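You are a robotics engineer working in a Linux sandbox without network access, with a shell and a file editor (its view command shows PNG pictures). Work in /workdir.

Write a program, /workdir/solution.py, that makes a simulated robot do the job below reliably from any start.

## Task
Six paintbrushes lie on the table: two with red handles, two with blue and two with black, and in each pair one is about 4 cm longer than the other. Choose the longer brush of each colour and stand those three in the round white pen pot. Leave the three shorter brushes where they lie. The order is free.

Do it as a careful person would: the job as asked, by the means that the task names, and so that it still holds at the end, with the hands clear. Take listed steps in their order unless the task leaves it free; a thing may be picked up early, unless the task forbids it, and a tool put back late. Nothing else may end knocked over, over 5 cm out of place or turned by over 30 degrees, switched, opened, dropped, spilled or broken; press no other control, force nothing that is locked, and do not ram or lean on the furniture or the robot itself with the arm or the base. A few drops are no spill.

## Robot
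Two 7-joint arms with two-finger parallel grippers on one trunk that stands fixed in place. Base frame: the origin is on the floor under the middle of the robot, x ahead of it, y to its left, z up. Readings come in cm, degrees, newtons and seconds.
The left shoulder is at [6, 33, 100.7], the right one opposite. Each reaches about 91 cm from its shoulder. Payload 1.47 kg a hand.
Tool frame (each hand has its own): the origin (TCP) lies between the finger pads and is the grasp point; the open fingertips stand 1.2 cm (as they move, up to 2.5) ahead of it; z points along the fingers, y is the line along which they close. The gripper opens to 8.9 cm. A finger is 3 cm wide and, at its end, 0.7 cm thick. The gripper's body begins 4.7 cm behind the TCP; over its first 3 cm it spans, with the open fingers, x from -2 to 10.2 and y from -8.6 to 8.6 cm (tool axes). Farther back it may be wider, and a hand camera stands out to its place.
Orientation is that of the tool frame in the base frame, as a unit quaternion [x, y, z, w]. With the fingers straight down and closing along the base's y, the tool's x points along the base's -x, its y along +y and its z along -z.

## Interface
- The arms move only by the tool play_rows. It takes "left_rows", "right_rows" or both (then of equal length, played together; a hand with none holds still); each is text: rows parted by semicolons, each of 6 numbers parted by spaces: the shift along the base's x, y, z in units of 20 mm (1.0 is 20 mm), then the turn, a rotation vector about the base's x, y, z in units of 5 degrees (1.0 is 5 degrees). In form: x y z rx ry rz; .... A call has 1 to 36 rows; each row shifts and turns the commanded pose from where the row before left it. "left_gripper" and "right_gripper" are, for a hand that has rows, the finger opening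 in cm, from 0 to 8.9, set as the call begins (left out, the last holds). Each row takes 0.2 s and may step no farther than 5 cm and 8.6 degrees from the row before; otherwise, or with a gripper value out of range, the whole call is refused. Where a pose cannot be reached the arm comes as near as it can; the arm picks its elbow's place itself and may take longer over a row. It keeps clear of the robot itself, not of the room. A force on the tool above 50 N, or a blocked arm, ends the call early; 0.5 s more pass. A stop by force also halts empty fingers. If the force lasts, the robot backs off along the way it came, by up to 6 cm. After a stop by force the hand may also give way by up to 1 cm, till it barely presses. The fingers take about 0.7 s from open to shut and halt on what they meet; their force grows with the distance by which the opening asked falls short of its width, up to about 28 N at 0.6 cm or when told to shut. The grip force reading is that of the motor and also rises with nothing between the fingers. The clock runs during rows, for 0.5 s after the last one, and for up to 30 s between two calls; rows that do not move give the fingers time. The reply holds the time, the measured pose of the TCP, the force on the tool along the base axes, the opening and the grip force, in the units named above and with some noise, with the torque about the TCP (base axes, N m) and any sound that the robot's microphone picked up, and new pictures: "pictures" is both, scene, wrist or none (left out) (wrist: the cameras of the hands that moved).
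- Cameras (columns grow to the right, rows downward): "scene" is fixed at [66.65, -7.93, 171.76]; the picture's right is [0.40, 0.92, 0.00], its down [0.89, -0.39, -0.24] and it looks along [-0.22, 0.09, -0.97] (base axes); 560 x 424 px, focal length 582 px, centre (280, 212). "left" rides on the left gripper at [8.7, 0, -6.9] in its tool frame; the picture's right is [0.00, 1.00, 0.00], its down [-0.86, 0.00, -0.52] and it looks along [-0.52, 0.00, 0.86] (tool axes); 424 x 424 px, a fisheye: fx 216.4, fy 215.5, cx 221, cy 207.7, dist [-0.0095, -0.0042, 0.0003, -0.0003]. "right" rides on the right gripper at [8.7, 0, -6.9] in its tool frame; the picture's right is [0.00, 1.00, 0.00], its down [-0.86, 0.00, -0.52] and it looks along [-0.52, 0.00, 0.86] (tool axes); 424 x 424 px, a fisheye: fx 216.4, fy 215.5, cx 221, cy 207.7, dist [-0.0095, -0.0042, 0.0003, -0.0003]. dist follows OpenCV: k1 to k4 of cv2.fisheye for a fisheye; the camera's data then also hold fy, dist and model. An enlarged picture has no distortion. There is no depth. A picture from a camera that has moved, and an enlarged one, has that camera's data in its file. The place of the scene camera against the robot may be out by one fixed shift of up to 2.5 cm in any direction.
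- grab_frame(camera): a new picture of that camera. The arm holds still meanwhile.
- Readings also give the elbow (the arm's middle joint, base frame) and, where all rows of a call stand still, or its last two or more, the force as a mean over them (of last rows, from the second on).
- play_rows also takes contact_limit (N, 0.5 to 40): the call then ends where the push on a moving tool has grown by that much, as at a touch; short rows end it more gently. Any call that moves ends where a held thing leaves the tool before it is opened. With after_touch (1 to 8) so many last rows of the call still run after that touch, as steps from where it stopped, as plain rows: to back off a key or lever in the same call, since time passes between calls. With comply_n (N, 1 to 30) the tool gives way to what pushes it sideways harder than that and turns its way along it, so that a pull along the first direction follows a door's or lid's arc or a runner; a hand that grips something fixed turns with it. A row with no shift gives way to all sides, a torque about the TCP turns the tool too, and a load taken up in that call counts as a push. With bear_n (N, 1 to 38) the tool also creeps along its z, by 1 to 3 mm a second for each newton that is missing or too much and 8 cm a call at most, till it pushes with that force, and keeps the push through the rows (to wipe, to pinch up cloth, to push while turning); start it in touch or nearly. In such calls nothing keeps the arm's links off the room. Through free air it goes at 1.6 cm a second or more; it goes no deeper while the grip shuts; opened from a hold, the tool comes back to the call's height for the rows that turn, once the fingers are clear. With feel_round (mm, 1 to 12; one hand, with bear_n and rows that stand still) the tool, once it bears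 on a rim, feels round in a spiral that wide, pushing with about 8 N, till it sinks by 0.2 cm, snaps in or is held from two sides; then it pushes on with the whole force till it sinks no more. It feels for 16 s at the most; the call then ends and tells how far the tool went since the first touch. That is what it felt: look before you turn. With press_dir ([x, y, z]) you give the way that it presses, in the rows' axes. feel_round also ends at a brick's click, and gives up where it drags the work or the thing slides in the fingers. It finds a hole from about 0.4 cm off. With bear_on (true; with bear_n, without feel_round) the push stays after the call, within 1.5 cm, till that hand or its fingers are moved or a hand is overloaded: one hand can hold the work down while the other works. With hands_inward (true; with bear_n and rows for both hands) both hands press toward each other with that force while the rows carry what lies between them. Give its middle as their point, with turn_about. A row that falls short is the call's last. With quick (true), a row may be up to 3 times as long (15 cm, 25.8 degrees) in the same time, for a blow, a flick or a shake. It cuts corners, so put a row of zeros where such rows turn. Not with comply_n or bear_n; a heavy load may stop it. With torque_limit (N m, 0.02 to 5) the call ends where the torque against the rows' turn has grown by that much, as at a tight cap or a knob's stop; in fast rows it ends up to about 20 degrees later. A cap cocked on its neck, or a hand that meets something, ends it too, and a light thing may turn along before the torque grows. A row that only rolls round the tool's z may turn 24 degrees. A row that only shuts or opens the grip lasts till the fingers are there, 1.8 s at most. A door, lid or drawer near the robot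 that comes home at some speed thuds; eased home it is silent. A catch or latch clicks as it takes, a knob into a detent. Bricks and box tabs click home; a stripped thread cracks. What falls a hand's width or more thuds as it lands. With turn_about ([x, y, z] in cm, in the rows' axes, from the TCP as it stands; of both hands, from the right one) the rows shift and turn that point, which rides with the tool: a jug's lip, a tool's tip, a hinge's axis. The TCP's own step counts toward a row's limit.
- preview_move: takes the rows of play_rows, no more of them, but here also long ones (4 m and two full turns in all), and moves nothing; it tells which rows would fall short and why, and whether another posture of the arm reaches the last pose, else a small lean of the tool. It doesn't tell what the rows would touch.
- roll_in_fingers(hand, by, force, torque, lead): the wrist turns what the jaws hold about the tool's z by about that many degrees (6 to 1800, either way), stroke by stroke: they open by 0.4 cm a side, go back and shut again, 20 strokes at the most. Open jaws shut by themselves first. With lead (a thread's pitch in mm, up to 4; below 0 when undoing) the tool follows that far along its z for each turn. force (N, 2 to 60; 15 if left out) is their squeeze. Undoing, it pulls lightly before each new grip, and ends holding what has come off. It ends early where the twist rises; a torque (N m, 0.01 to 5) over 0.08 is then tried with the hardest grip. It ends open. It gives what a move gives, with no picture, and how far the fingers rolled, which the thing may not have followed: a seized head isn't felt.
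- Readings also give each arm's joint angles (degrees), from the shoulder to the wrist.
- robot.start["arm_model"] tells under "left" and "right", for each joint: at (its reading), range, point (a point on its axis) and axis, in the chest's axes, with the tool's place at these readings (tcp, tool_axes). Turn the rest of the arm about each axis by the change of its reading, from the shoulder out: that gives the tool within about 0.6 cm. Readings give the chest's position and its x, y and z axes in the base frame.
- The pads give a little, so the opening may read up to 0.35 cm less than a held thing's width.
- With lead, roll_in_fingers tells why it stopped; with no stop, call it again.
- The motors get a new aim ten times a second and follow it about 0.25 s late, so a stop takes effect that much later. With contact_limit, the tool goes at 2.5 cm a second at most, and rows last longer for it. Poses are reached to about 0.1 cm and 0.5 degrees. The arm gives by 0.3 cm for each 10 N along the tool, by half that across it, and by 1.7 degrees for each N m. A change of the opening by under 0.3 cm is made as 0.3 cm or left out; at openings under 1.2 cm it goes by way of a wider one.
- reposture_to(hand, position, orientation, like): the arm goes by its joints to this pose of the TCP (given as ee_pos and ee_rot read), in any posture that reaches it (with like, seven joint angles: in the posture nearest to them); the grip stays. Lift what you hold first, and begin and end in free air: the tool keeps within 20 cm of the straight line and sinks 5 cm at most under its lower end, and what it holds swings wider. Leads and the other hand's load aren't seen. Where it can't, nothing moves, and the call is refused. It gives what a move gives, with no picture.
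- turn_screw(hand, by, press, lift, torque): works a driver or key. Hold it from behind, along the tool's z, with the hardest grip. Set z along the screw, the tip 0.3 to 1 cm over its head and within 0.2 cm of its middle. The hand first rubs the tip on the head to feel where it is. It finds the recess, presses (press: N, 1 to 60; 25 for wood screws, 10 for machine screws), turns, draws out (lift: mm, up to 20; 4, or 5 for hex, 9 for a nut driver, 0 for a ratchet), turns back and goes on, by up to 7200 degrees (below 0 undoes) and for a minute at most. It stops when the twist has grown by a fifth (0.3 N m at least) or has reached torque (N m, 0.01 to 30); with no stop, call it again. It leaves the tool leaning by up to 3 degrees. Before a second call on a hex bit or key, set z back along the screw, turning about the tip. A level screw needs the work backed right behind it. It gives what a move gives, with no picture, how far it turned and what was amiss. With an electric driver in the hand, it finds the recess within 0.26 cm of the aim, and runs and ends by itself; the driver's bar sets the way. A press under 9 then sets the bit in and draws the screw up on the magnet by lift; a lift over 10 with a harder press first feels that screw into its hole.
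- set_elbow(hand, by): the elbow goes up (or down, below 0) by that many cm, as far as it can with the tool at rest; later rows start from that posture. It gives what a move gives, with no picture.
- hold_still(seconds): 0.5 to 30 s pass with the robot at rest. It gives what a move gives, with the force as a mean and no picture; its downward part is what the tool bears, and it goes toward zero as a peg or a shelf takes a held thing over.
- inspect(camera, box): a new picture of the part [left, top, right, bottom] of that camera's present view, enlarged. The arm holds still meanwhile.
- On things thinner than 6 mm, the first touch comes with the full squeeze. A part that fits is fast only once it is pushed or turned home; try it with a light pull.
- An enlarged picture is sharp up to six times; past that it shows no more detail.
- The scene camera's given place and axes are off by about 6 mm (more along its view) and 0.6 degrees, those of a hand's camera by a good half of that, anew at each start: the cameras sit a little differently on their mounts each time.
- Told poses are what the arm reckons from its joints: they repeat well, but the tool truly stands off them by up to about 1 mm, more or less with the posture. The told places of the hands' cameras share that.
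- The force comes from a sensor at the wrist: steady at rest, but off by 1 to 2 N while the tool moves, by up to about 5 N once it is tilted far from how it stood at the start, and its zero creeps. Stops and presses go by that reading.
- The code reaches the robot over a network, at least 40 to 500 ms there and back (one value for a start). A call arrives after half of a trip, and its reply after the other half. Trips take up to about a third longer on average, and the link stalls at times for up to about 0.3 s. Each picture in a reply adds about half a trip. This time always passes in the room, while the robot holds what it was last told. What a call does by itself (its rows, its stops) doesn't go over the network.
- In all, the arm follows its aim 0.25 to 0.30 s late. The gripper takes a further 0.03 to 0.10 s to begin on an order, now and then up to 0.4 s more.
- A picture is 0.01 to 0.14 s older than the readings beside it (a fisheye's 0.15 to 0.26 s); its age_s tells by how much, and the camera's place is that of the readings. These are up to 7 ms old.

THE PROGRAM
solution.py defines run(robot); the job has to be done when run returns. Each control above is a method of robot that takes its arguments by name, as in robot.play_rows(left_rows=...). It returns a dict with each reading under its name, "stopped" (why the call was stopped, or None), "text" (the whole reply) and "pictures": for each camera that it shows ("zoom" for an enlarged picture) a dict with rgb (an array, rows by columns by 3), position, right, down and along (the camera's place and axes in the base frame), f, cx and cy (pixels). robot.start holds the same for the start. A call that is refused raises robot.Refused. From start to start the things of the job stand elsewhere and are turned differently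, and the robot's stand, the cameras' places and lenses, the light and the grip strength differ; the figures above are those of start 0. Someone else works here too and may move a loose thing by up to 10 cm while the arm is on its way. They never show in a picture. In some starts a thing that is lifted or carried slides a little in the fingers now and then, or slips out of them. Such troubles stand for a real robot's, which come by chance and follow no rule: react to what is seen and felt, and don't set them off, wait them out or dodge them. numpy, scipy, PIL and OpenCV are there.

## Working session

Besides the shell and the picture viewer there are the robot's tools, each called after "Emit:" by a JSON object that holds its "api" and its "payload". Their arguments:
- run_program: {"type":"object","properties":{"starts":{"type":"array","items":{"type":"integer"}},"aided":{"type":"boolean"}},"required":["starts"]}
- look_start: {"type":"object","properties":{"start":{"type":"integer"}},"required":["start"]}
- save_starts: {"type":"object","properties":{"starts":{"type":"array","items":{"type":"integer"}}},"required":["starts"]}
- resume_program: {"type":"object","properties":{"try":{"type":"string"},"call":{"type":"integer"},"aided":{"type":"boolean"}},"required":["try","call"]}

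Start 0 reads:
time: 0.0
left_ee_pos: [36.49, 14.25, 109.88]
left_ee_rot: [0.0, 1.0, 0.0, 0.0]
left_contact_force: [0.0, 0.0, 0.0]
left_ft_torque: [0.0, 0.0, 0.0]
left_finger_gap: 8.89
left_grip_force: 0.1
left_joint angles: [55.0, -24.4, -18.0, 117.7, -7.4, 85.7, -140.9]
left_elbow: [2.97, 40.1, 129.41]
right_ee_pos: [34.66, -18.16, 114.85]
right_ee_rot: [-0.001, 1.0, 0.0, 0.001]
right_contact_force: [0.0, 0.0, 0.0]
right_ft_torque: [0.0, 0.0, 0.0]
right_finger_gap: 8.89
right_grip_force: 0.1
right_joint angles: [65.4, -31.8, -25.0, 112.6, -13.0, 96.5, -137.8]
right_elbow: [3.3, -44.29, 128.1]
chest position: [-0.01, -0.0, 100.7]
chest axes: [[1.0, 0.0, 0.0], [0.0, 1.0, 0.0], [0.0, 0.0, 1.0]]
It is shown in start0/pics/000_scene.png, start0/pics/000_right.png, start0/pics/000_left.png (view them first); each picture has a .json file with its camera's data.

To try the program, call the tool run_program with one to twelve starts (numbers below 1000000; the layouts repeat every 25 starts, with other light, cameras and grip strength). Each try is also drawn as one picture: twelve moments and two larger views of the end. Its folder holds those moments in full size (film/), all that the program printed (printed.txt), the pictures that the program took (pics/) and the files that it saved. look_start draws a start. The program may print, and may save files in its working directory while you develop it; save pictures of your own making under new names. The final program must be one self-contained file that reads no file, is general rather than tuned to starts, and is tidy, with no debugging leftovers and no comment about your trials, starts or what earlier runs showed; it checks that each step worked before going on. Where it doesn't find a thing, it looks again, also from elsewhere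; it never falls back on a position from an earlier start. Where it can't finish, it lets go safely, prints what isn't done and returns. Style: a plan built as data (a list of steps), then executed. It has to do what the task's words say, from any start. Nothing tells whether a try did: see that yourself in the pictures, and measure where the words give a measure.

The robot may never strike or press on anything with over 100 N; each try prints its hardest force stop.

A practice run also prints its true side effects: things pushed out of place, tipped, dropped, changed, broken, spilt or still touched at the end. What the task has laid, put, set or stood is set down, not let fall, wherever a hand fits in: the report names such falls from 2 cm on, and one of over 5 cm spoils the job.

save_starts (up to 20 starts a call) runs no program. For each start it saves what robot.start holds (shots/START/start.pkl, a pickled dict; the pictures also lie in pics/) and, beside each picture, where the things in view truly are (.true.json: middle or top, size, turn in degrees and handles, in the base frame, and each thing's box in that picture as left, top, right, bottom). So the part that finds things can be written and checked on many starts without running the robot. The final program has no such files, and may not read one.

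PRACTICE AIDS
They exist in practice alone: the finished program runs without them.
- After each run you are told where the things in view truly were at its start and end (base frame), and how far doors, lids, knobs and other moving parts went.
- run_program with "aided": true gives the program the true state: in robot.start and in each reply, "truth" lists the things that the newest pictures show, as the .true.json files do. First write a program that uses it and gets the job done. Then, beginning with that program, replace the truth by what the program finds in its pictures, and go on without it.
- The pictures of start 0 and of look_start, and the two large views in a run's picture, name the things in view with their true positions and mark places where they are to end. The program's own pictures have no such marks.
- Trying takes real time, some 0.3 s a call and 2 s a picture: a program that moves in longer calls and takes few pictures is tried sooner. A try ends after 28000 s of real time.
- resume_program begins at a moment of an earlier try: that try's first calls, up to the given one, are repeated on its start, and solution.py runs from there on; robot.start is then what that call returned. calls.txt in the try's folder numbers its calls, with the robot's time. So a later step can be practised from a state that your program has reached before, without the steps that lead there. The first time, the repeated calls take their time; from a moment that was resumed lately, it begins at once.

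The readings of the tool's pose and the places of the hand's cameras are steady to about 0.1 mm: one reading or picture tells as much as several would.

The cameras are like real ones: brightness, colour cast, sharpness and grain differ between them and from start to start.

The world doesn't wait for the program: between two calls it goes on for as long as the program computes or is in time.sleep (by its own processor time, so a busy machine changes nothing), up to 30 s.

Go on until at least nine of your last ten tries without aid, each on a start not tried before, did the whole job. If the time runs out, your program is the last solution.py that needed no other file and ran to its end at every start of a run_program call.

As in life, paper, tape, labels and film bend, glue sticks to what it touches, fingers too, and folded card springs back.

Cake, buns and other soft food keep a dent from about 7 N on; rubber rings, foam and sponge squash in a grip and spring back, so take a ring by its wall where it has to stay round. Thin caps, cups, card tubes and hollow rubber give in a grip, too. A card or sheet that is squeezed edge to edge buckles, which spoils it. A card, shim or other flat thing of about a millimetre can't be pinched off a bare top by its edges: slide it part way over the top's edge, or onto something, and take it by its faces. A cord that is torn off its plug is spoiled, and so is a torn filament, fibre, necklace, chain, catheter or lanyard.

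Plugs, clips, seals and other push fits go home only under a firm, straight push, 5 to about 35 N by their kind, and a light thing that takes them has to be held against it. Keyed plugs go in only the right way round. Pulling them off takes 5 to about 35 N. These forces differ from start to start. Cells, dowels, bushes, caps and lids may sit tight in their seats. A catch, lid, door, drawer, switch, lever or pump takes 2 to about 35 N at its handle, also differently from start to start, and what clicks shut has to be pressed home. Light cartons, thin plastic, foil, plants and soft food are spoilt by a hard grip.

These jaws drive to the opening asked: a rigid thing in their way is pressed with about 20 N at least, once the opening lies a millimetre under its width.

```bash
cd /workdir; ls -laR . | head -50; cat start0/pics/*.json; nproc; free -g; python3 -c "import cv2, scipy, numpy; print(cv2.__version__, scipy.__version__, numpy.__version__)"
```

```text
.:
total 16
drwxr-xr-x  4 agent agent 4096 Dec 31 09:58 .
drwxr-xr-x 22 root  root  4096 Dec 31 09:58 ..
drwxr-xr-x  2 agent agent 4096 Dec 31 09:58 pics
drwxr-xr-x  3 agent agent 4096 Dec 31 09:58 start0

./pics:
total 8
drwxr-xr-x 2 agent agent 4096 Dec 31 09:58 .
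drwxr-xr-x 4 agent agent 4096 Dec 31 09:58 ..

./start0:
total 12
drwxr-xr-x 3 agent agent 4096 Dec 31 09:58 .
drwxr-xr-x 4 agent agent 4096 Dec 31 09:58 ..
drwxr-xr-x 2 agent agent 4096 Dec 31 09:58 pics

./start0/pics:
total 996
drwxr-xr-x 2 agent agent   4096 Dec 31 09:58 .
drwxr-xr-x 3 agent agent   4096 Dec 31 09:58 ..
-rw-r--r-- 1 agent agent    271 Jan  1  1970 000_left.json
-rw-r--r-- 1 agent agent 232198 Jan  1  1970 000_left.png
-rw-r--r-- 1 agent agent    272 Jan  1  1970 000_right.json
-rw-r--r-- 1 agent agent 255702 Jan  1  1970 000_right.png
-rw-r--r-- 1 agent agent    194 Jan  1  1970 000_scene.json
-rw-r--r-- 1 agent agent 507795 Jan  1  1970 000_scene.png
{"position": [27.87, 14.22, 116.87], "right": [-0.0016, 1.0, -0.0006], "down": [0.8559, 0.0016, 0.5172], "along": [0.5172, 0.0003, -0.8559], "f": 216.4, "cx": 221.0, "cy": 207.7, "fy": 215.5, "dist": [-0.0095, -0.0042, 0.0003, -0.0003], "model": "fisheye", "age_s": 0.17}{"position": [26.04, -18.21, 121.81], "right": [-0.0027, 1.0, -0.0014], "down": [0.8548, 0.003, 0.5188], "along": [0.5188, 0.0001, -0.8548], "f": 216.4, "cx": 221.0, "cy": 207.7, "fy": 215.5, "dist": [-0.0095, -0.0042, 0.0003, -0.0003], "model": "fisheye", "age_s": 0.215}{"position": [66.65, -7.93, 171.76], "right": [0.3997, 0.9166, 0.0], "down": [0.8907, -0.3884, -0.2362], "along": [-0.2165, 0.0944, -0.9717], "f": 582.5, "cx": 280.0, "cy": 212.0, "age_s": 0.04}2
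               total        used        free      shared  buff/cache   available
Mem:               3           0           3           0           0           3
Swap:              0           0           0
4.12.0 1.16.1 2.3.5
```

View /workdir/start0/pics/000_scene.png

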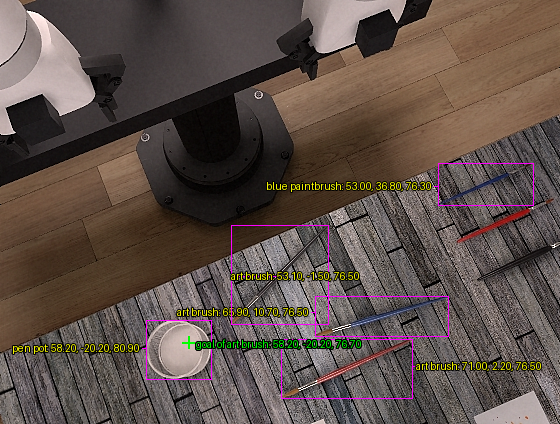

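View /workdir/start0/pics/000_right.png

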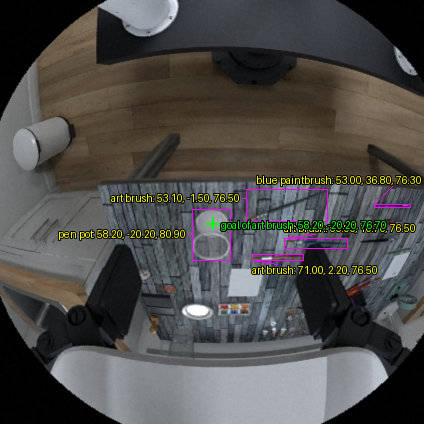

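View /workdir/start0/pics/000_left.png

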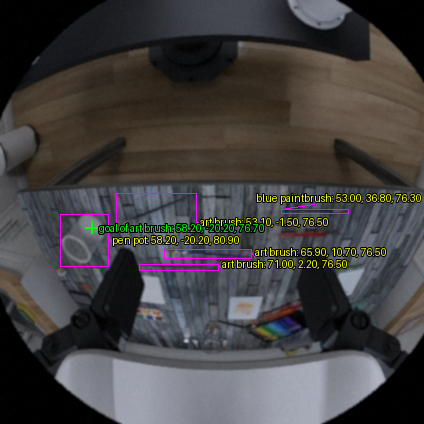

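Emit:
{"api": "save_starts", "payload": {"starts": [0,1,2,3,4,5,6,7,8,9,10,11,12,13,14]}}

```text
shots/0: start.pkl, pics/000_scene.true.json, pics/000_right.true.json, pics/000_left.true.json
shots/1: start.pkl, pics/000_scene.true.json, pics/000_right.true.json, pics/000_left.true.json
shots/2: start.pkl, pics/000_scene.true.json, pics/000_right.true.json, pics/000_left.true.json
shots/3: start.pkl, pics/000_scene.true.json, pics/000_right.true.json, pics/000_left.true.json
shots/4: start.pkl, pics/000_scene.true.json, pics/000_right.true.json, pics/000_left.true.json
shots/5: start.pkl, pics/000_scene.true.json, pics/000_right.true.json, pics/000_left.true.json
shots/6: start.pkl, pics/000_scene.true.json, pics/000_right.true.json, pics/000_left.true.json
shots/7: start.pkl, pics/000_scene.true.json, pics/000_right.true.json, pics/000_left.true.json
shots/8: start.pkl, pics/000_scene.true.json, pics/000_right.true.json, pics/000_left.true.json
shots/9: start.pkl, pics/000_scene.true.json, pics/000_right.true.json, pics/000_left.true.json
shots/10: start.pkl, pics/000_scene.true.json, pics/000_right.true.json, pics/000_left.true.json
shots/11: start.pkl, pics/000_scene.true.json, pics/000_right.true.json, pics/000_left.true.json
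shots/12: start.pkl, pics/000_scene.true.json, pics/000_right.true.json, pics/000_left.true.json
shots/13: start.pkl, pics/000_scene.true.json, pics/000_right.true.json, pics/000_left.true.json
shots/14: start.pkl, pics/000_scene.true.json, pics/000_right.true.json, pics/000_left.true.json
```

```bash
cd /workdir; ls shots/0 shots/0/pics; cat shots/0/pics/000_scene.true.json; echo; cat shots/0/pics/000_left.true.json; echo; python3 -c "
import pickle
d=pickle.load(open('shots/0/start.pkl','rb'))
for k,v in d.items():
    if k=='pictures':
        for c,p in v.items(): print(c,{a:(b if a!='rgb' else b.shape) for a,b in p.items()})
    else: print(k,repr(v))
"
python3 -c "
import cv2,numpy as np
ims=[cv2.imread(f'shots/{i}/pics/000_scene.png') for i in range(15)]
for i,m in enumerate(ims): cv2.putText(m,str(i),(5,25),0,0.9,(0,255,255),2)
ims.append(np.zeros_like(ims[0]))
ims+= [np.zeros_like(ims[0])]*2
for k in range(3):
    cv2.imwrite(f'/tmp/m{k}.png',np.vstack([np.hstack(ims[k*6+r*3:k*6+r*3+3]) for r in range(2)]))
"
```

```text
shots/0:
pics
start.pkl

shots/0/pics:
000_left.json
000_left.png
000_left.true.json
000_right.json
000_right.png
000_right.true.json
000_scene.json
000_scene.png
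000_scene.true.json
{"time_s": 0.0, "things": [{"name": "art brush", "centre": [71.0, 2.2, 76.5], "size": [22.5, 0.9, 1.0], "yaw": -91.0, "tilt": 0, "foot_top_z": [76.0, 77.0], "box": [281, 339, 412, 398]}, {"name": "pen pot", "centre": [58.2, -20.2, 80.9], "size": [8.0, 8.0, 9.8], "yaw": -166.0, "tilt": 0, "foot_top_z": [76.0, 85.8], "box": [146, 320, 211, 379]}, {"name": "art brush", "centre": [65.9, 10.7, 76.5], "size": [22.5, 0.9, 1.0], "yaw": -98.0, "tilt": 0, "foot_top_z": [76.0, 77.0], "box": [315, 296, 448, 336]}, {"name": "art brush", "centre": [53.1, -1.5, 76.5], "size": [22.5, 0.9, 1.0], "yaw": -68.0, "tilt": 0, "foot_top_z": [76.0, 77.0], "box": [231, 225, 328, 324]}, {"name": "blue paintbrush", "centre": [53.0, 36.8, 76.3], "size": [0.6, 0.6, 18.4], "yaw": 0.0, "tilt": 91, "foot_top_z": [75.8, 76.7], "box": [438, 163, 533, 205]}]}
{"time_s": 0.0, "things": [{"name": "art brush", "centre": [71.0, 2.2, 76.5], "size": [22.5, 0.9, 1.0], "yaw": -91.0, "tilt": 0, "foot_top_z": [76.0, 77.0], "box": [139, 264, 218, 270]}, {"name": "pen pot", "centre": [58.2, -20.2, 80.9], "size": [8.0, 8.0, 9.8], "yaw": -166.0, "tilt": 0, "foot_top_z": [76.0, 85.8], "box": [60, 214, 108, 266]}, {"name": "art brush", "centre": [65.9, 10.7, 76.5], "size": [22.5, 0.9, 1.0], "yaw": -98.0, "tilt": 0, "foot_top_z": [76.0, 77.0], "box": [164, 249, 251, 258]}, {"name": "art brush", "centre": [53.1, -1.5, 76.5], "size": [22.5, 0.9, 1.0], "yaw": -68.0, "tilt": 0, "foot_top_z": [76.0, 77.0], "box": [116, 193, 196, 229]}, {"name": "blue paintbrush", "centre": [53.0, 36.8, 76.3], "size": [0.6, 0.6, 18.4], "yaw": 0.0, "tilt": 91, "foot_top_z": [75.8, 76.7], "box": [281, 209, 348, 213]}]}
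stopped None
text 'time: 0.0\nleft_ee_pos: [36.49, 14.25, 109.88]\nleft_ee_rot: [0.0, 1.0, 0.0, 0.0]\nleft_contact_force: [0.0, 0.0, 0.0]\nleft_ft_torque: [0.0, 0.0, 0.0]\nleft_finger_gap: 8.89\nleft_grip_force: 0.1\nleft_joint angles: [55.0, -24.4, -18.0, 117.7, -7.4, 85.7, -140.9]\nleft_elbow: [2.97, 40.1, 129.41]\nright_ee_pos: [34.66, -18.16, 114.85]\nright_ee_rot: [-0.001, 1.0, 0.0, 0.001]\nright_contact_force: [0.0, 0.0, 0.0]\nright_ft_torque: [0.0, 0.0, 0.0]\nright_finger_gap: 8.89\nright_grip_force: 0.1\nright_joint angles: [65.4, -31.8, -25.0, 112.6, -13.0, 96.5, -137.8]\nright_elbow: [3.3, -44.29, 128.1]\nchest position: [-0.01, -0.0, 100.7]\nchest axes: [[1.0, 0.0, 0.0], [0.0, 1.0, 0.0], [0.0, 0.0, 1.0]]'
time 0.0
left_ee_pos [36.49, 14.25, 109.88]
left_ee_rot [0.0, 1.0, 0.0, 0.0]
left_contact_force [0.0, 0.0, 0.0]
left_ft_torque [0.0, 0.0, 0.0]
left_finger_gap 8.89
left_grip_force 0.1
left_joint angles [55.0, -24.4, -18.0, 117.7, -7.4, 85.7, -140.9]
left_elbow [2.97, 40.1, 129.41]
right_ee_pos [34.66, -18.16, 114.85]
right_ee_rot [-0.001, 1.0, 0.0, 0.001]
right_contact_force [0.0, 0.0, 0.0]
right_ft_torque [0.0, 0.0, 0.0]
right_finger_gap 8.89
right_grip_force 0.1
right_joint angles [65.4, -31.8, -25.0, 112.6, -13.0, 96.5, -137.8]
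right_elbow [3.3, -44.29, 128.1]
chest position [-0.01, -0.0, 100.7]
chest axes [[1.0, 0.0, 0.0], [0.0, 1.0, 0.0], [0.0, 0.0, 1.0]]
scene {'position': array([ 66.65,  -7.93, 171.76]), 'right': array([0.3997, 0.9166, 0.    ]), 'down': array([ 0.8907, -0.3884, -0.2362]), 'along': array([-0.2165,  0.0944, -0.9717]), 'f': 582.5, 'cx': 280.0, 'cy': 212.0, 'age_s': 0.04, 'rgb': (424, 560, 3)}
right {'position': array([ 26.04, -18.21, 121.81]), 'right': array([-0.0027,  1.    , -0.0014]), 'down': array([0.8548, 0.003 , 0.5188]), 'along': array([ 5.188e-01,  1.000e-04, -8.548e-01]), 'f': 216.4, 'cx': 221.0, 'cy': 207.7, 'fy': 215.5, 'dist': array([-0.0095, -0.0042,  0.0003, -0.0003]), 'model': 'fisheye', 'age_s': 0.215, 'rgb': (424, 424, 3)}
left {'position': array([ 27.87,  14.22, 116.87]), 'right': array([-1.6e-03,  1.0e+00, -6.0e-04]), 'down': array([0.8559, 0.0016, 0.5172]), 'along': array([ 5.172e-01,  3.000e-04, -8.559e-01]), 'f': 216.4, 'cx': 221.0, 'cy': 207.7, 'fy': 215.5, 'dist': array([-0.0095, -0.0042,  0.0003, -0.0003]), 'model': 'fisheye', 'age_s': 0.17, 'rgb': (424, 424, 3)}
arm_model {'left': {'at': [54.98, -24.4, -18.01, 117.67, -7.38, 85.7, -140.91], 'range': [[-175.0, 175.0], [-116.0, 118.0], [-175.0, 175.0], [-3.0, 181.0], [-175.0, 175.0], [-95.0, 178.0], [-175.0, 175.0]], 'point': [[6.0, 33.0, 0.0], [6.0, 33.0, 0.0], [-0.95, 42.91, 26.68], [2.99, 40.12, 28.75], [30.59, 19.02, 33.85], [30.59, 19.02, 33.85], [36.5, 14.23, 24.15]], 'axis': [[0.0, 0.0, -1.0], [0.8189, 0.5739, 0.0], [0.2371, -0.3383, -0.9107], [0.6172, 0.7764, -0.1278], [-0.7746, 0.628, 0.0749], [0.6298, 0.7767, 0.0003], [-0.0003, -0.0002, 1.0]], 'slides': [False, False, False, False, False, False, False], 'tcp': [36.5, 14.24, 9.17], 'tool_axes': [[-1.0, -0.0009, -0.0003], [-0.0009, 1.0, 0.0002],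 [0.0003, 0.0002, -1.0]]}, 'right': {'at': [65.43, -31.77, -25.02, 112.57, -13.04, 96.5, -137.83], 'range': [[-175.0, 175.0], [-116.0, 118.0], [-175.0, 175.0], [-3.0, 181.0], [-175.0, 175.0], [-95.0, 178.0], [-175.0, 175.0]], 'point': [[6.0, -33.0, 0.0], [6.0, -33.0, 0.0], [-0.41, -47.03, 24.91], [3.29, -44.28, 27.41], [28.99, -23.25, 38.83], [28.99, -23.25, 38.83], [34.63, -18.14, 29.14]], 'axis': [[0.0, 0.0, 1.0], [-0.9095, 0.4157, 0.0], [-0.2189, -0.4789, 0.8502], [-0.6746, 0.7038, 0.2227], [0.735, 0.6684, 0.1143], [-0.6727, 0.7399, -0.0016], [0.0019, -0.0004, -1.0]], 'slides': [False, False, False, False, False, False, False], 'tcp': [34.66, -18.15, 14.16], 'tool_axes': [[-1.0, -0.0019, -0.0019], [-0.0019, 1.0, -0.0004], [0.0019, -0.0004, -1.0]]}}
```

View /tmp/m0.png

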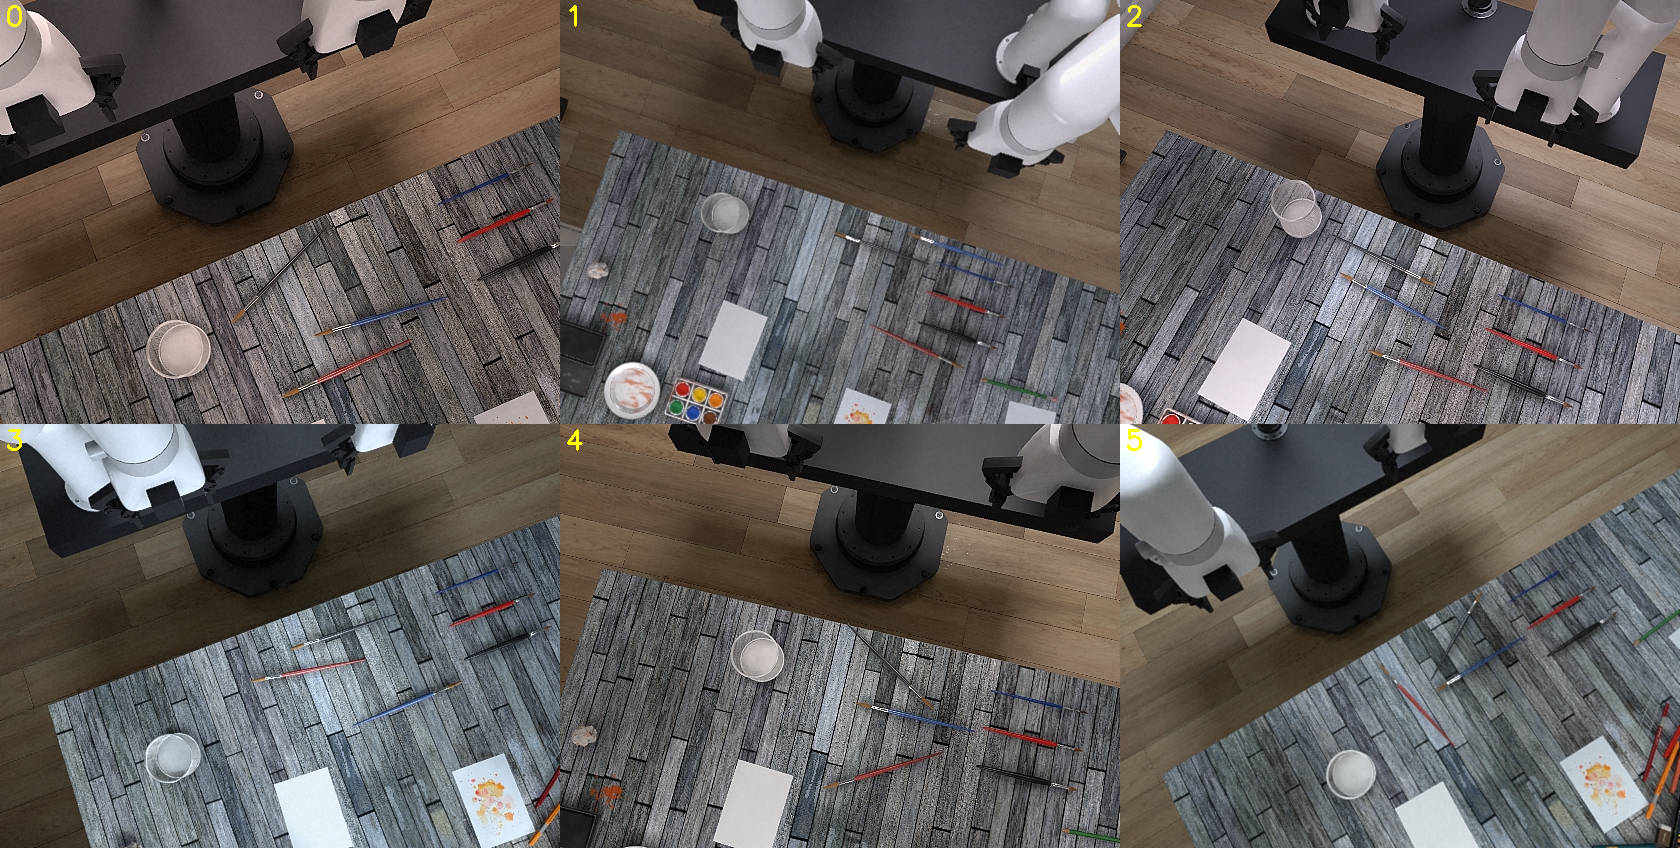

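View /tmp/m1.png

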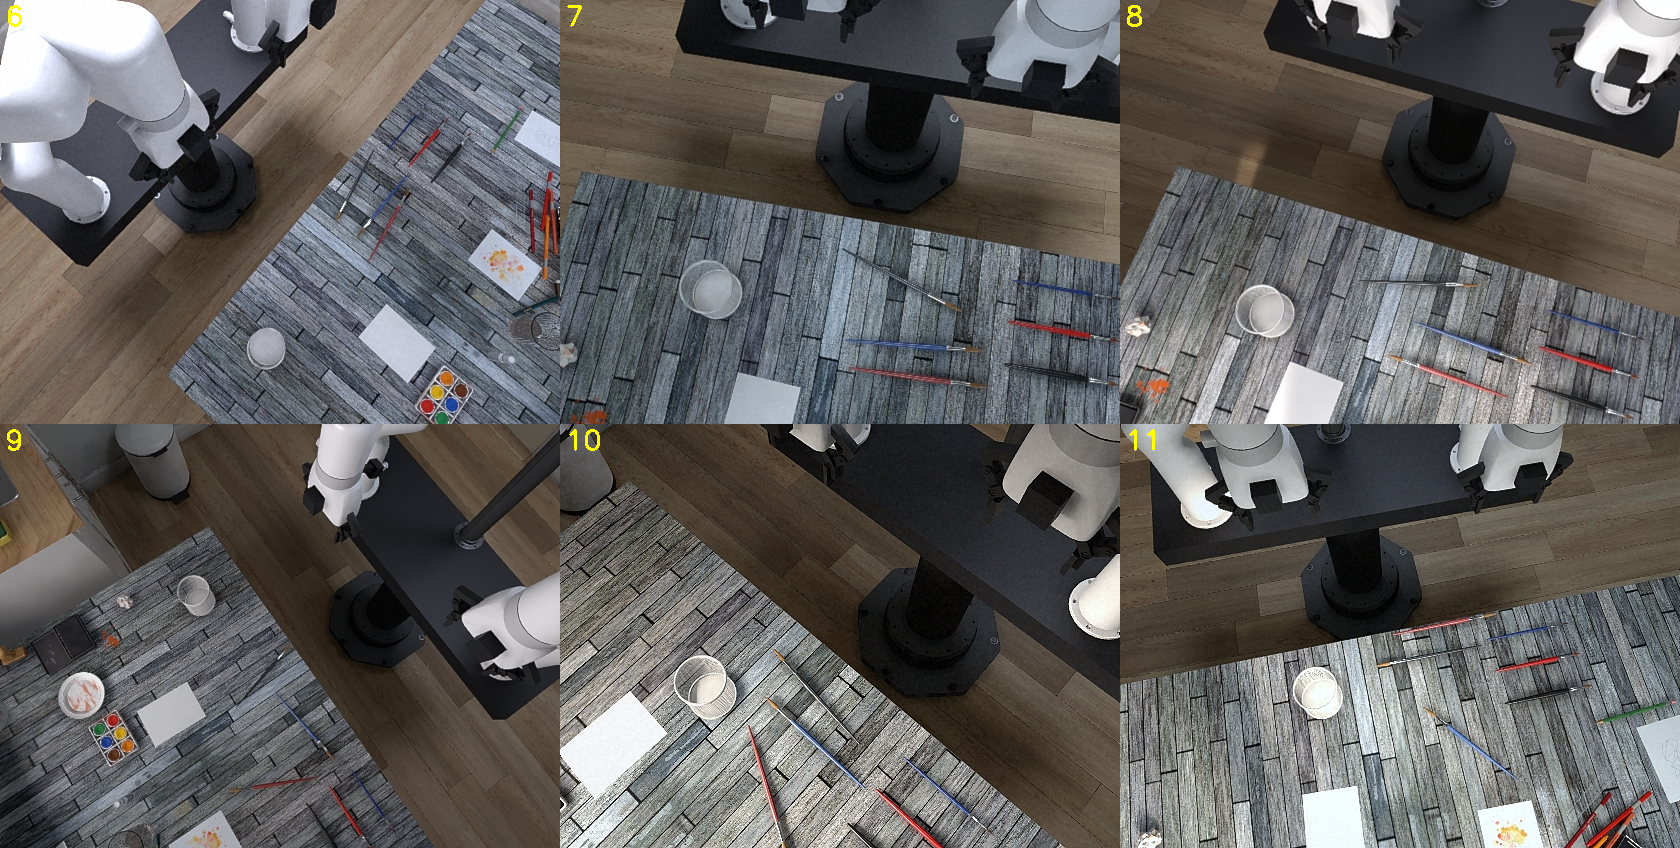

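View /tmp/m2.png

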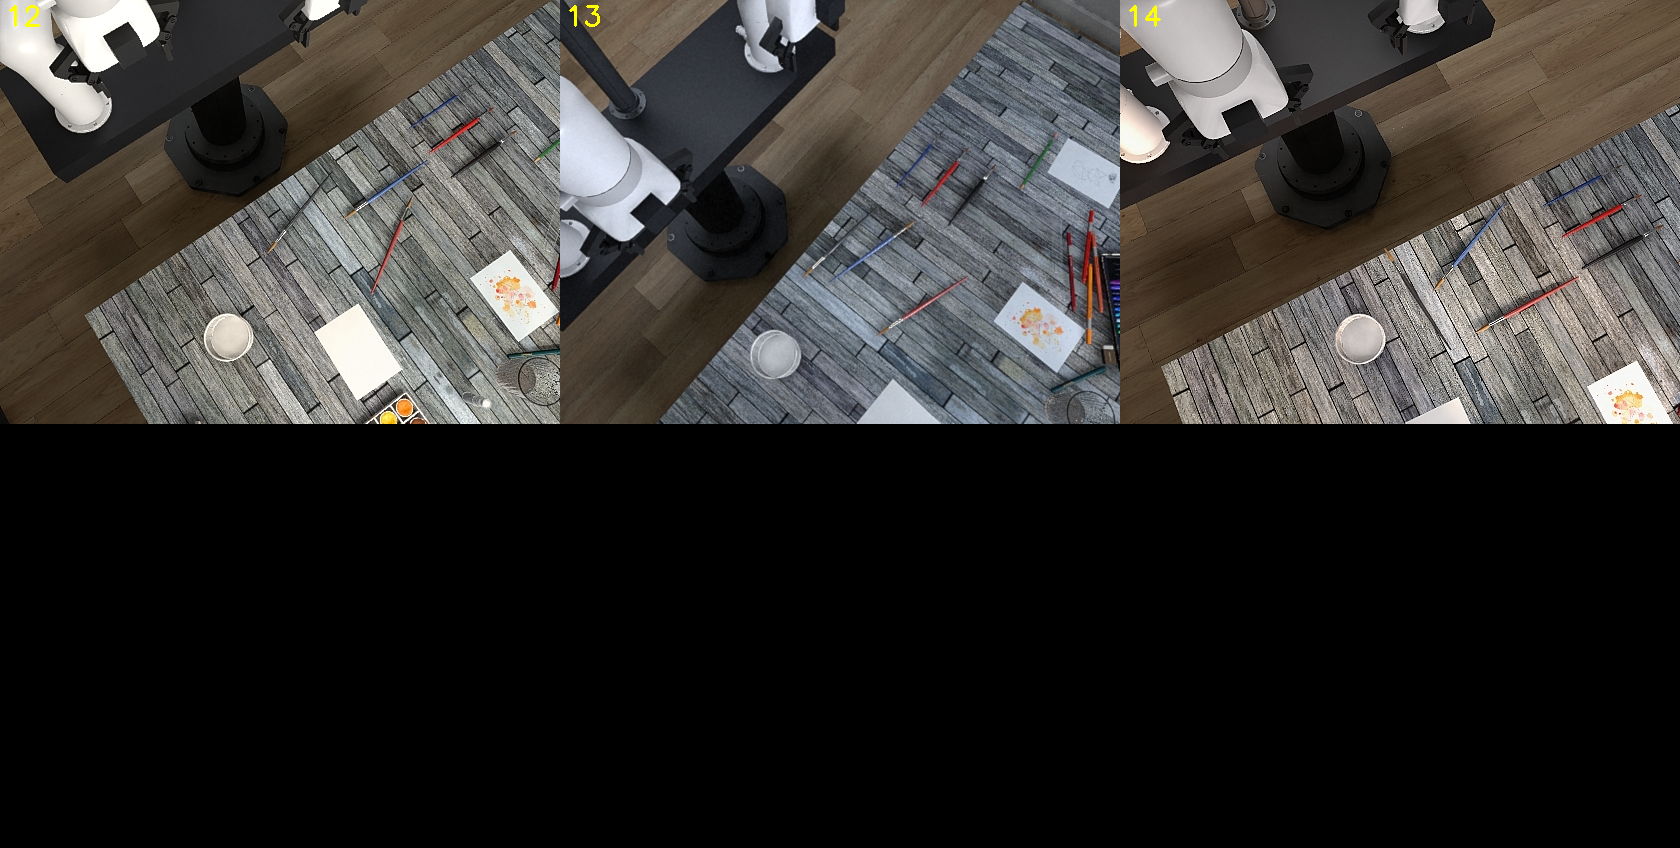

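```bash
cd /workdir; python3 -c "
import json,pickle
for i in range(15):
    th={}
    for c in ['scene','left','right']:
        for t in json.load(open(f'shots/{i}/pics/000_{c}.true.json'))['things']:
            th[(t['name'],tuple(t['centre']))]=t
    d=pickle.load(open(f'shots/{i}/start.pkl','rb'))
    print(i,d['left_ee_pos'],d['left_ee_rot'],d['right_ee_pos'],d['right_ee_rot'],d['chest position'],d['pictures']['scene']['position'],d['pictures']['scene']['f'],d['pictures']['left']['f'],d['pictures']['scene'].get('dist'))
    for k in sorted(th): t=th[k]; print('    ',t['name'],t['centre'],t['size'],t['yaw'],t['tilt'],t['foot_top_z'])
"
```

```text
0 [36.49, 14.25, 109.88] [0.0, 1.0, 0.0, 0.0] [34.66, -18.16, 114.85] [-0.001, 1.0, 0.0, 0.001] [-0.01, -0.0, 100.7] [ 66.65  -7.93 171.76] 582.5 216.4 None
     art brush [53.1, -1.5, 76.5] [22.5, 0.9, 1.0] -68.0 0 [76.0, 77.0]
     art brush [65.9, 10.7, 76.5] [22.5, 0.9, 1.0] -98.0 0 [76.0, 77.0]
     art brush [71.0, 2.2, 76.5] [22.5, 0.9, 1.0] -91.0 0 [76.0, 77.0]
     blue paintbrush [53.0, 36.8, 76.3] [0.6, 0.6, 18.4] 0.0 91 [75.8, 76.7]
     pen pot [58.2, -20.2, 80.9] [8.0, 8.0, 9.8] -166.0 0 [76.0, 85.8]
1 [39.9, 23.35, 109.13] [0.0, 1.0, 0.0, -0.001] [37.68, -10.56, 113.28] [0.001, 1.0, 0.0, -0.001] [0.02, 0.01, 100.68] [ 61.23   4.71 182.51] 469.0 216.4 None
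     art brush [54.0, 30.8, 76.5] [22.5, 0.9, 1.0] -90.0 0 [76.0, 77.0]
     art brush [59.0, 15.0, 76.5] [22.5, 0.9, 1.0] -90.0 0 [76.0, 77.0]
     art brush [77.1, 28.9, 76.5] [22.5, 0.9, 1.0] 84.0 0 [76.0, 77.0]
     blue paintbrush [58.0, 36.8, 76.3] [0.6, 0.6, 18.4] 0.0 91 [75.8, 76.7]
     pen pot [62.5, -19.5, 80.9] [8.0, 8.0, 9.8] -76.0 0 [76.0, 85.8]
     red paintbrush [65.0, 36.8, 76.4] [0.9, 0.9, 18.4] 0.0 91 [75.8, 77.0]
2 [42.0, 19.49, 107.91] [-0.001, 1.0, 0.0, 0.0] [38.03, -9.3, 108.23] [-0.001, 1.0, 0.001, 0.001] [-0.01, 0.0, 100.71] [ 86.5   15.86 170.64] 501.0 216.4 None
     art brush [60.4, 4.5, 76.5] [22.5, 0.9, 1.0] 86.0 0 [76.0, 77.0]
     art brush [67.0, 9.3, 76.5] [22.5, 0.9, 1.0] -95.0 0 [76.0, 77.0]
     art brush [76.2, 20.3, 76.5] [22.5, 0.9, 1.0] -85.0 0 [76.0, 77.0]
     blue paintbrush [58.0, 36.8, 76.3] [0.6, 0.6, 18.4] 0.0 91 [75.8, 76.7]
     pen pot [58.9, -13.8, 80.9] [8.0, 8.0, 9.8] 24.0 0 [76.0, 85.8]
     red paintbrush [65.0, 36.8, 76.4] [0.9, 0.9, 18.4] 0.0 91 [75.8, 77.0]
3 [37.88, 9.85, 114.76] [0.0, 1.0, 0.0, 0.0] [34.81, -17.91, 113.84] [0.0, 1.0, 0.0, 0.0] [-0.02, -0.01, 100.7] [ 65.89 -15.52 179.61] 541.9 216.4 None
     art brush [53.7, 3.1, 76.5] [22.5, 0.9, 1.0] -92.0 0 [76.0, 77.0]
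     art brush [58.3, -6.2, 76.5] [22.5, 0.9, 1.0] -100.0 0 [76.0, 77.0]
     art brush [70.9, 9.1, 76.5] [22.5, 0.9, 1.0] 91.0 0 [76.0, 77.0]
     pen pot [64.6, -34.6, 80.9] [8.0, 8.0, 9.8] -24.0 0 [76.0, 85.8]
4 [34.21, 18.96, 113.34] [0.001, 1.0, 0.0, 0.0] [35.79, -15.86, 113.26] [0.0, 1.0, 0.0, 0.0] [-0.0, -0.01, 100.71] [ 62.99   3.41 172.  ] 513.3 216.4 None
     art brush [52.8, 8.3, 76.5] [22.5, 0.9, 1.0] 58.0 0 [76.0, 77.0]
     art brush [61.0, 15.0, 76.5] [22.5, 0.9, 1.0] -90.0 0 [76.0, 77.0]
     art brush [71.7, 11.2, 76.5] [22.5, 0.9, 1.0] -61.0 0 [76.0, 77.0]
     pen pot [57.2, -15.1, 80.9] [8.0, 8.0, 9.8] 153.0 0 [76.0, 85.8]
5 [37.7, 10.55, 110.5] [0.0, 1.0, 0.0, 0.001] [40.64, -22.1, 107.18] [0.001, 1.0, 0.0, 0.0] [0.01, -0.01, 100.69] [ 72.52 -16.81 170.69] 460.9 216.4 None
     art brush [58.3, 9.2, 76.5] [22.5, 0.9, 1.0] 118.0 0 [76.0, 77.0]
     art brush [66.0, 10.0, 76.5] [22.5, 0.9, 1.0] -90.0 0 [76.0, 77.0]
     art brush [66.1, -5.9, 76.5] [22.5, 0.9, 1.0] -169.0 0 [76.0, 77.0]
     blue paintbrush [58.0, 31.8, 76.3] [0.6, 0.6, 18.4] 0.0 91 [75.8, 76.7]
     pen pot [71.2, -23.1, 80.9] [8.0, 8.0, 9.8] -169.0 0 [76.0, 85.8]
6 [36.9, 13.1, 117.83] [0.0, 1.0, 0.0, 0.0] [36.7, -13.48, 117.61] [-0.001, 1.0, 0.0, 0.001] [-0.01, 0.0, 100.71] [ 64.35 -22.66 176.18] 409.1 216.4 None
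     art brush [57.3, 14.5, 76.5] [22.5, 0.9, 1.0] -79.0 0 [76.0, 77.0]
     art brush [66.0, 15.0, 76.5] [22.5, 0.9, 1.0] -90.0 0 [76.0, 77.0]
     art brush [70.2, 12.0, 76.5] [22.5, 0.9, 1.0] 99.0 0 [76.0, 77.0]
     pen pot [65.7, -30.1, 80.9] [8.0, 8.0, 9.8] 56.0 0 [76.0, 85.8]
7 [37.5, 11.34, 111.87] [0.0, 1.0, 0.0, 0.0] [36.33, -14.46, 117.37] [-0.001, 1.0, 0.0, -0.001] [-0.01, -0.02, 100.69] [ 74.34  -5.04 174.24] 582.5 216.4 None
     art brush [56.2, 3.9, 76.5] [22.5, 0.9, 1.0] 72.0 0 [76.0, 77.0]
     art brush [66.6, 7.7, 76.5] [22.5, 0.9, 1.0] 96.0 0 [76.0, 77.0]
     art brush [71.5, 9.0, 76.5] [22.5, 0.9, 1.0] 93.0 0 [76.0, 77.0]
     blue paintbrush [53.0, 31.8, 76.3] [0.6, 0.6, 18.4] 0.0 91 [75.8, 76.7]
     pen pot [64.1, -25.9, 80.9] [8.0, 8.0, 9.8] -111.0 0 [76.0, 85.8]
8 [34.49, 18.52, 113.7] [0.001, 1.0, 0.0, 0.0] [36.59, -13.93, 111.71] [0.0, 1.0, 0.0, 0.0] [-0.01, 0.0, 100.7] [ 78.3    3.87 173.32] 515.6 216.4 None
     art brush [60.4, 3.2, 76.5] [22.5, 0.9, 1.0] 105.0 0 [76.0, 77.0]
     art brush [67.9, 15.8, 76.5] [22.5, 0.9, 1.0] 88.0 0 [76.0, 77.0]
     art brush [74.8, 12.9, 76.5] [22.5, 0.9, 1.0] -91.0 0 [76.0, 77.0]
     pen pot [74.0, -20.8, 80.9] [8.0, 8.0, 9.8] -115.0 0 [76.0, 85.8]
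9 [33.79, 19.74, 117.39] [0.001, 1.0, 0.0, 0.0] [36.18, -15.13, 108.27] [-0.001, 1.0, 0.001, 0.001] [-0.0, 0.0, 100.7] [ 65.34  13.29 177.23] 378.4 216.4 None
     art brush [61.6, 17.1, 76.5] [22.5, 0.9, 1.0] 97.0 0 [76.0, 77.0]
     art brush [62.7, 0.2, 76.5] [22.5, 0.9, 1.0] -165.0 0 [76.0, 77.0]
     art brush [76.2, 24.4, 76.5] [22.5, 0.9, 1.0] -26.0 0 [76.0, 77.0]
     pen pot [66.1, -26.6, 80.9] [8.0, 8.0, 9.8] -70.0 0 [76.0, 85.8]
10 [34.11, 19.2, 117.38] [0.0, 1.0, 0.0, 0.0] [37.4, -11.42, 109.06] [-0.001, 1.0, -0.001, -0.001] [-0.01, 0.0, 100.69] [ 71.09  23.52 166.54] 540.3 216.4 None
     art brush [55.0, 4.7, 76.5] [22.5, 0.9, 1.0] -96.0 0 [76.0, 77.0]
     art brush [61.0, 10.0, 76.5] [22.5, 0.9, 1.0] -90.0 0 [76.0, 77.0]
     art brush [71.7, 9.7, 76.5] [22.5, 0.9, 1.0] 62.0 0 [76.0, 77.0]
     pen pot [66.9, -8.3, 80.9] [8.0, 8.0, 9.8] 121.0 0 [76.0, 85.8]
11 [39.8, 23.62, 107.69] [0.0, 1.0, -0.001, 0.0] [37.6, -11.1, 110.47] [0.001, 1.0, 0.0, 0.0] [-0.0, -0.01, 100.68] [ 78.63  -3.6  170.82] 472.9 216.4 None
     art brush [47.8, 14.9, 76.5] [22.5, 0.9, 1.0] 90.0 0 [76.0, 77.0]
     art brush [54.0, 10.0, 76.5] [22.5, 0.9, 1.0] -90.0 0 [76.0, 77.0]
     art brush [73.0, 13.7, 76.5] [22.5, 0.9, 1.0] -140.0 0 [76.0, 77.0]
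     black paintbrush [67.0, 31.8, 76.5] [1.2, 1.2, 18.4] 0.0 92 [75.7, 77.4]
     blue paintbrush [53.0, 31.8, 76.3] [0.6, 0.6, 18.4] 0.0 91 [75.8, 76.7]
     pen pot [58.4, -13.2, 80.9] [8.0, 8.0, 9.8] -149.0 0 [76.0, 85.8]
     red paintbrush [60.0, 31.8, 76.4] [0.9, 0.9, 18.4] 0.0 91 [75.8, 77.0]
12 [38.47, 7.41, 108.98] [0.0, 1.0, 0.0, 0.0] [32.77, -21.51, 115.49] [0.0, 1.0, -0.001, -0.001] [0.0, 0.0, 100.71] [ 71.26 -24.8  172.79] 473.0 216.4 None
     art brush [54.5, -7.7, 76.5] [22.5, 0.9, 1.0] -73.0 0 [76.0, 77.0]
     art brush [61.0, 10.0, 76.5] [22.5, 0.9, 1.0] -90.0 0 [76.0, 77.0]
     art brush [70.9, 3.6, 76.5] [22.5, 0.9, 1.0] 120.0 0 [76.0, 77.0]
     blue paintbrush [53.0, 31.8, 76.3] [0.6, 0.6, 18.4] 0.0 91 [75.8, 76.7]
     pen pot [67.3, -33.4, 80.9] [8.0, 8.0, 9.8] -169.0 0 [76.0, 85.8]
13 [34.63, 18.32, 113.47] [0.0, 1.0, -0.001, 0.0] [36.24, -14.94, 110.51] [0.0, 1.0, 0.0, 0.0] [0.01, -0.01, 100.71] [ 68.05 -15.91 169.8 ] 453.0 216.4 None
     art brush [51.4, 5.6, 76.5] [22.5, 0.9, 1.0] -96.0 0 [76.0, 77.0]
     art brush [58.0, 8.1, 76.5] [22.5, 0.9, 1.0] 75.0 0 [76.0, 77.0]
     art brush [72.7, 5.6, 76.5] [22.5, 0.9, 1.0] -109.0 0 [76.0, 77.0]
     blue paintbrush [53.0, 31.8, 76.3] [0.6, 0.6, 18.4] 0.0 91 [75.8, 76.7]
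     pen pot [56.7, -19.9, 80.9] [8.0, 8.0, 9.8] -116.0 0 [76.0, 85.8]
14 [34.87, 17.87, 114.8] [0.001, 1.0, 0.001, -0.001] [38.28, -8.23, 116.07] [0.0, 1.0, 0.0, 0.0] [-0.01, -0.01, 100.71] [ 68.34  -3.31 173.68] 511.3 216.4 None
     art brush [58.3, 15.9, 76.5] [22.5, 0.9, 1.0] -67.0 0 [76.0, 77.0]
     art brush [62.5, 2.2, 76.5] [22.5, 0.9, 1.0] -174.0 0 [76.0, 77.0]
     art brush [73.0, 20.0, 76.5] [22.5, 0.9, 1.0] -90.0 0 [76.0, 77.0]
     pen pot [64.6, -10.1, 80.9] [8.0, 8.0, 9.8] 17.0 0 [76.0, 85.8]
```

```bash
mkdir -p /workdir/dev; cd /workdir; cat > dev/base.py <<'EOF'
import numpy as np, cv2, pickle, time
from scipy.spatial.transform import Rotation as Rot
class Bot:
    def __init__(s, robot):
        s.r=robot; s.last=robot.start
    def pose(s,h):
        return np.array(s.last[h+'_ee_pos'],float), Rot.from_quat(s.last[h+'_ee_rot']).as_matrix()
    def rows(s,h,p,R,step=4.0,turn=8.0):
        p0,R0=s.pose(h)
        if R is None: R=R0
        d=np.array(p,float)-p0; rv=Rot.from_matrix(R@R0.T).as_rotvec(degrees=True)
        n=int(max(1,np.ceil(np.linalg.norm(d)/step),np.ceil(np.linalg.norm(rv)/turn)))
        return [' '.join('%.5f'%v for v in np.r_[d/n/2,rv/n/5])]*n
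    def move(s,h,p,R=None,grip=None,step=4.0,turn=8.0,**kw):
        rows=s.rows(h,p,R,step,turn)
        while rows:
            a={h+'_rows':';'.join(rows[:36])}; rows=rows[36:]
            if grip is not None: a[h+'_gripper']=grip
            s.last=s.r.play_rows(**a,**kw)
        return s.last
    def grip(s,h,g,n=4,**kw):
        s.last=s.r.play_rows(**{h+'_rows':';'.join(['0 0 0 0 0 0']*n),h+'_gripper':g},**kw); return s.last
def frame(z,x):
    z=np.array(z,float);z/=np.linalg.norm(z);x=np.array(x,float);x-=z*(x@z);x/=np.linalg.norm(x)
    return np.c_[x,np.cross(z,x),z]
DOWN=frame([0,0,-1],[-1,0,0])
EOF
cat dev/base.py > solution.py; cat >> solution.py <<'EOF'
def run(robot):
    b=Bot(robot)
    print([a for a in dir(robot) if not a.startswith('_')])
    print(robot.start.get('truth'))
    for box in ([210,212,490,424],[270,320,410,424],[130,310,230,390],[420,150,560,290]):
        r=robot.inspect(camera='scene',box=box)
        print(r['text']); print(r.keys()); print({k:(v if k!='rgb' else v.shape) for k,v in r['pictures']['zoom'].items()})
    for box in ([100,120,320,340],[230,170,370,270],[0,0,424,424]):
        r=robot.inspect(camera='left',box=box)
        print(r['text']);print({k:(v if k!='rgb' else v.shape) for k,v in r['pictures']['zoom'].items()})
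    r=b.move('right',[45,-10,105],frame([0,1,0],[0,0,1]),pictures='both'); print(r['text'])
    r=b.move('left',[35,12,118],DOWN,pictures='both'); print(r['text'])
    r=b.grip('right',1.0,pictures='both');print(r['text'])
    r=b.move('right',[55,-10,105],frame([0,1,0],[0,0,1]),pictures='both'); print(r['text'])
    r=robot.inspect(camera='scene',box=[100,160,340,340])
    r=b.grip('right',3.0,pictures='wrist')
    r=robot.inspect(camera='scene',box=[100,160,340,340])
    r=b.grip('right',0.0,pictures='wrist')
    r=b.move('right',[55,-10,105],frame([0,1,0],[1,0,0]),pictures='both'); print(r['text'])
    r=robot.inspect(camera='scene',box=[100,160,340,340])
    r=robot.preview_move(right_rows='20 0 0 0 0 0; 0 0 0 0 0 18'); print(r)
    r=robot.preview_move(right_rows='1 0 0 0 0 0'); print(r)
EOF
```

```text
(no output)
```

Emit:
{"api": "run_program", "payload": {"starts": [0], "aided": true}}

```text
start 0: the program ran to its end; ended at 17 s after 19 calls; force stops 0; side effects: none; picture: runs/002_start0/film.png
truly, at the start (base frame, cm): art brush middle [71.0, 2.2, 76.5], turned -91.0 degrees; pen pot middle [58.2, -20.2, 80.9], turned -166.0 degrees; art brush middle [65.9, 10.7, 76.5], turned -98.0 degrees; art brush middle [53.1, -1.5, 76.5], turned -68.0 degrees; blue paintbrush middle [53.0, 36.8, 76.3], turned 0.0 degrees
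truly, at the end (base frame, cm): art brush middle [71.0, 2.2, 76.5], turned -91.0 degrees; pen pot middle [58.2, -20.2, 80.9], turned -166.0 degrees; art brush middle [65.9, 10.7, 76.5], turned -98.0 degrees; art brush middle [53.1, -1.5, 76.5], turned -68.0 degrees; blank card middle [83.5, -10.0, 76.0], turned -93.0 degrees
[0.0, 1.0, 0.0, 0.0]
left_contact_force: [0.1, 0.0, 0.1]
left_ft_torque: [0.01, 0.01, 0.0]
left_finger_gap: 8.89
left_grip_force: 0.1
left_joint angles: [56.2, -19.9, -15.0, 100.8, -5.1, 98.5, -138.7]
left_elbow: [4.22, 38.11, 130.01]
right_ee_pos: [55.12, -9.98, 105.16]
right_ee_rot: [-0.706, 0.001, 0.001, 0.708]
right_contact_force: [0.3, 1.3, -0.4]
right_ft_torque: [0.04, -0.04, 0.03]
right_finger_gap: 0.0
right_grip_force: 22.7
right_joint angles: [49.1, 27.1, -59.6, 117.0, 102.8, 110.9, -40.5]
right_elbow: [19.7, -24.09, 125.61]
right joints allow a turn about the tool's z of: [210.0, -170.0]
chest position: [-0.01, -0.0, 100.7]
chest axes: [[1.0, 0.0, 0.0], [0.0, 1.0, 0.0], [0.0, 0.0, 1.0]]
{'stopped': None, 'text': 'right hand would fall short: row 1, 2 (row 1: the arm is stretched; short by 16.9 cm and 0.0 degrees; no clear posture reaches the last pose from here)', 'right hand would fall short': 'row 1, 2 (row 1: the arm is stretched; short by 16.9 cm and 0.0 degrees; no clear posture reaches the last pose from here)', 'truth': [{'name': 'art brush', 'centre': [71.0, 2.2, 76.5], 'size': [22.5, 0.9, 1.0], 'yaw': -91.0, 'tilt': 0, 'foot_top_z': [76.0, 77.0]}, {'name': 'pen pot', 'centre': [58.2, -20.2, 80.9], 'size': [8.0, 8.0, 9.8], 'yaw': -166.0, 'tilt': 0, 'foot_top_z': [76.0, 85.8]}, {'name': 'art brush', 'centre': [65.9, 10.7, 76.5], 'size': [22.5, 0.9, 1.0], 'yaw': -98.0, 'tilt': 0, 'foot_top_z': [76.0, 77.0]}, {'name': 'art brush',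 'centre': [53.1, -1.5, 76.5], 'size': [22.5, 0.9, 1.0], 'yaw': -68.0, 'tilt': 0, 'foot_top_z': [76.0, 77.0]}, {'name': 'blank card', 'centre': [83.5, -10.0, 76.0], 'size': [10.5, 14.8, 0.0], 'yaw': -93.0, 'tilt': 0, 'foot_top_z': [76.0, 76.0]}], 'pictures': {}}
{'stopped': None, 'text': 'every row is in reach', 'every row is in reach': '', 'truth': [{'name': 'art brush', 'centre': [71.0, 2.2, 76.5], 'size': [22.5, 0.9, 1.0], 'yaw': -91.0, 'tilt': 0, 'foot_top_z': [76.0, 77.0]}, {'name': 'pen pot', 'centre': [58.2, -20.2, 80.9], 'size': [8.0, 8.0, 9.8], 'yaw': -166.0, 'tilt': 0, 'foot_top_z': [76.0, 85.8]}, {'name': 'art brush', 'centre': [65.9, 10.7, 76.5], 'size': [22.5, 0.9, 1.0], 'yaw': -98.0, 'tilt': 0, 'foot_top_z': [76.0, 77.0]}, {'name': 'art brush', 'centre': [53.1, -1.5, 76.5], 'size': [22.5, 0.9, 1.0], 'yaw': -68.0, 'tilt': 0, 'foot_top_z': [76.0, 77.0]}, {'name': 'blank card', 'centre': [83.5, -10.0, 76.0], 'size': [10.5, 14.8, 0.0], 'yaw': -93.0, 'tilt': 0, 'foot_top_z': [76.0, 76.0]}], 'pictures': {}}
```

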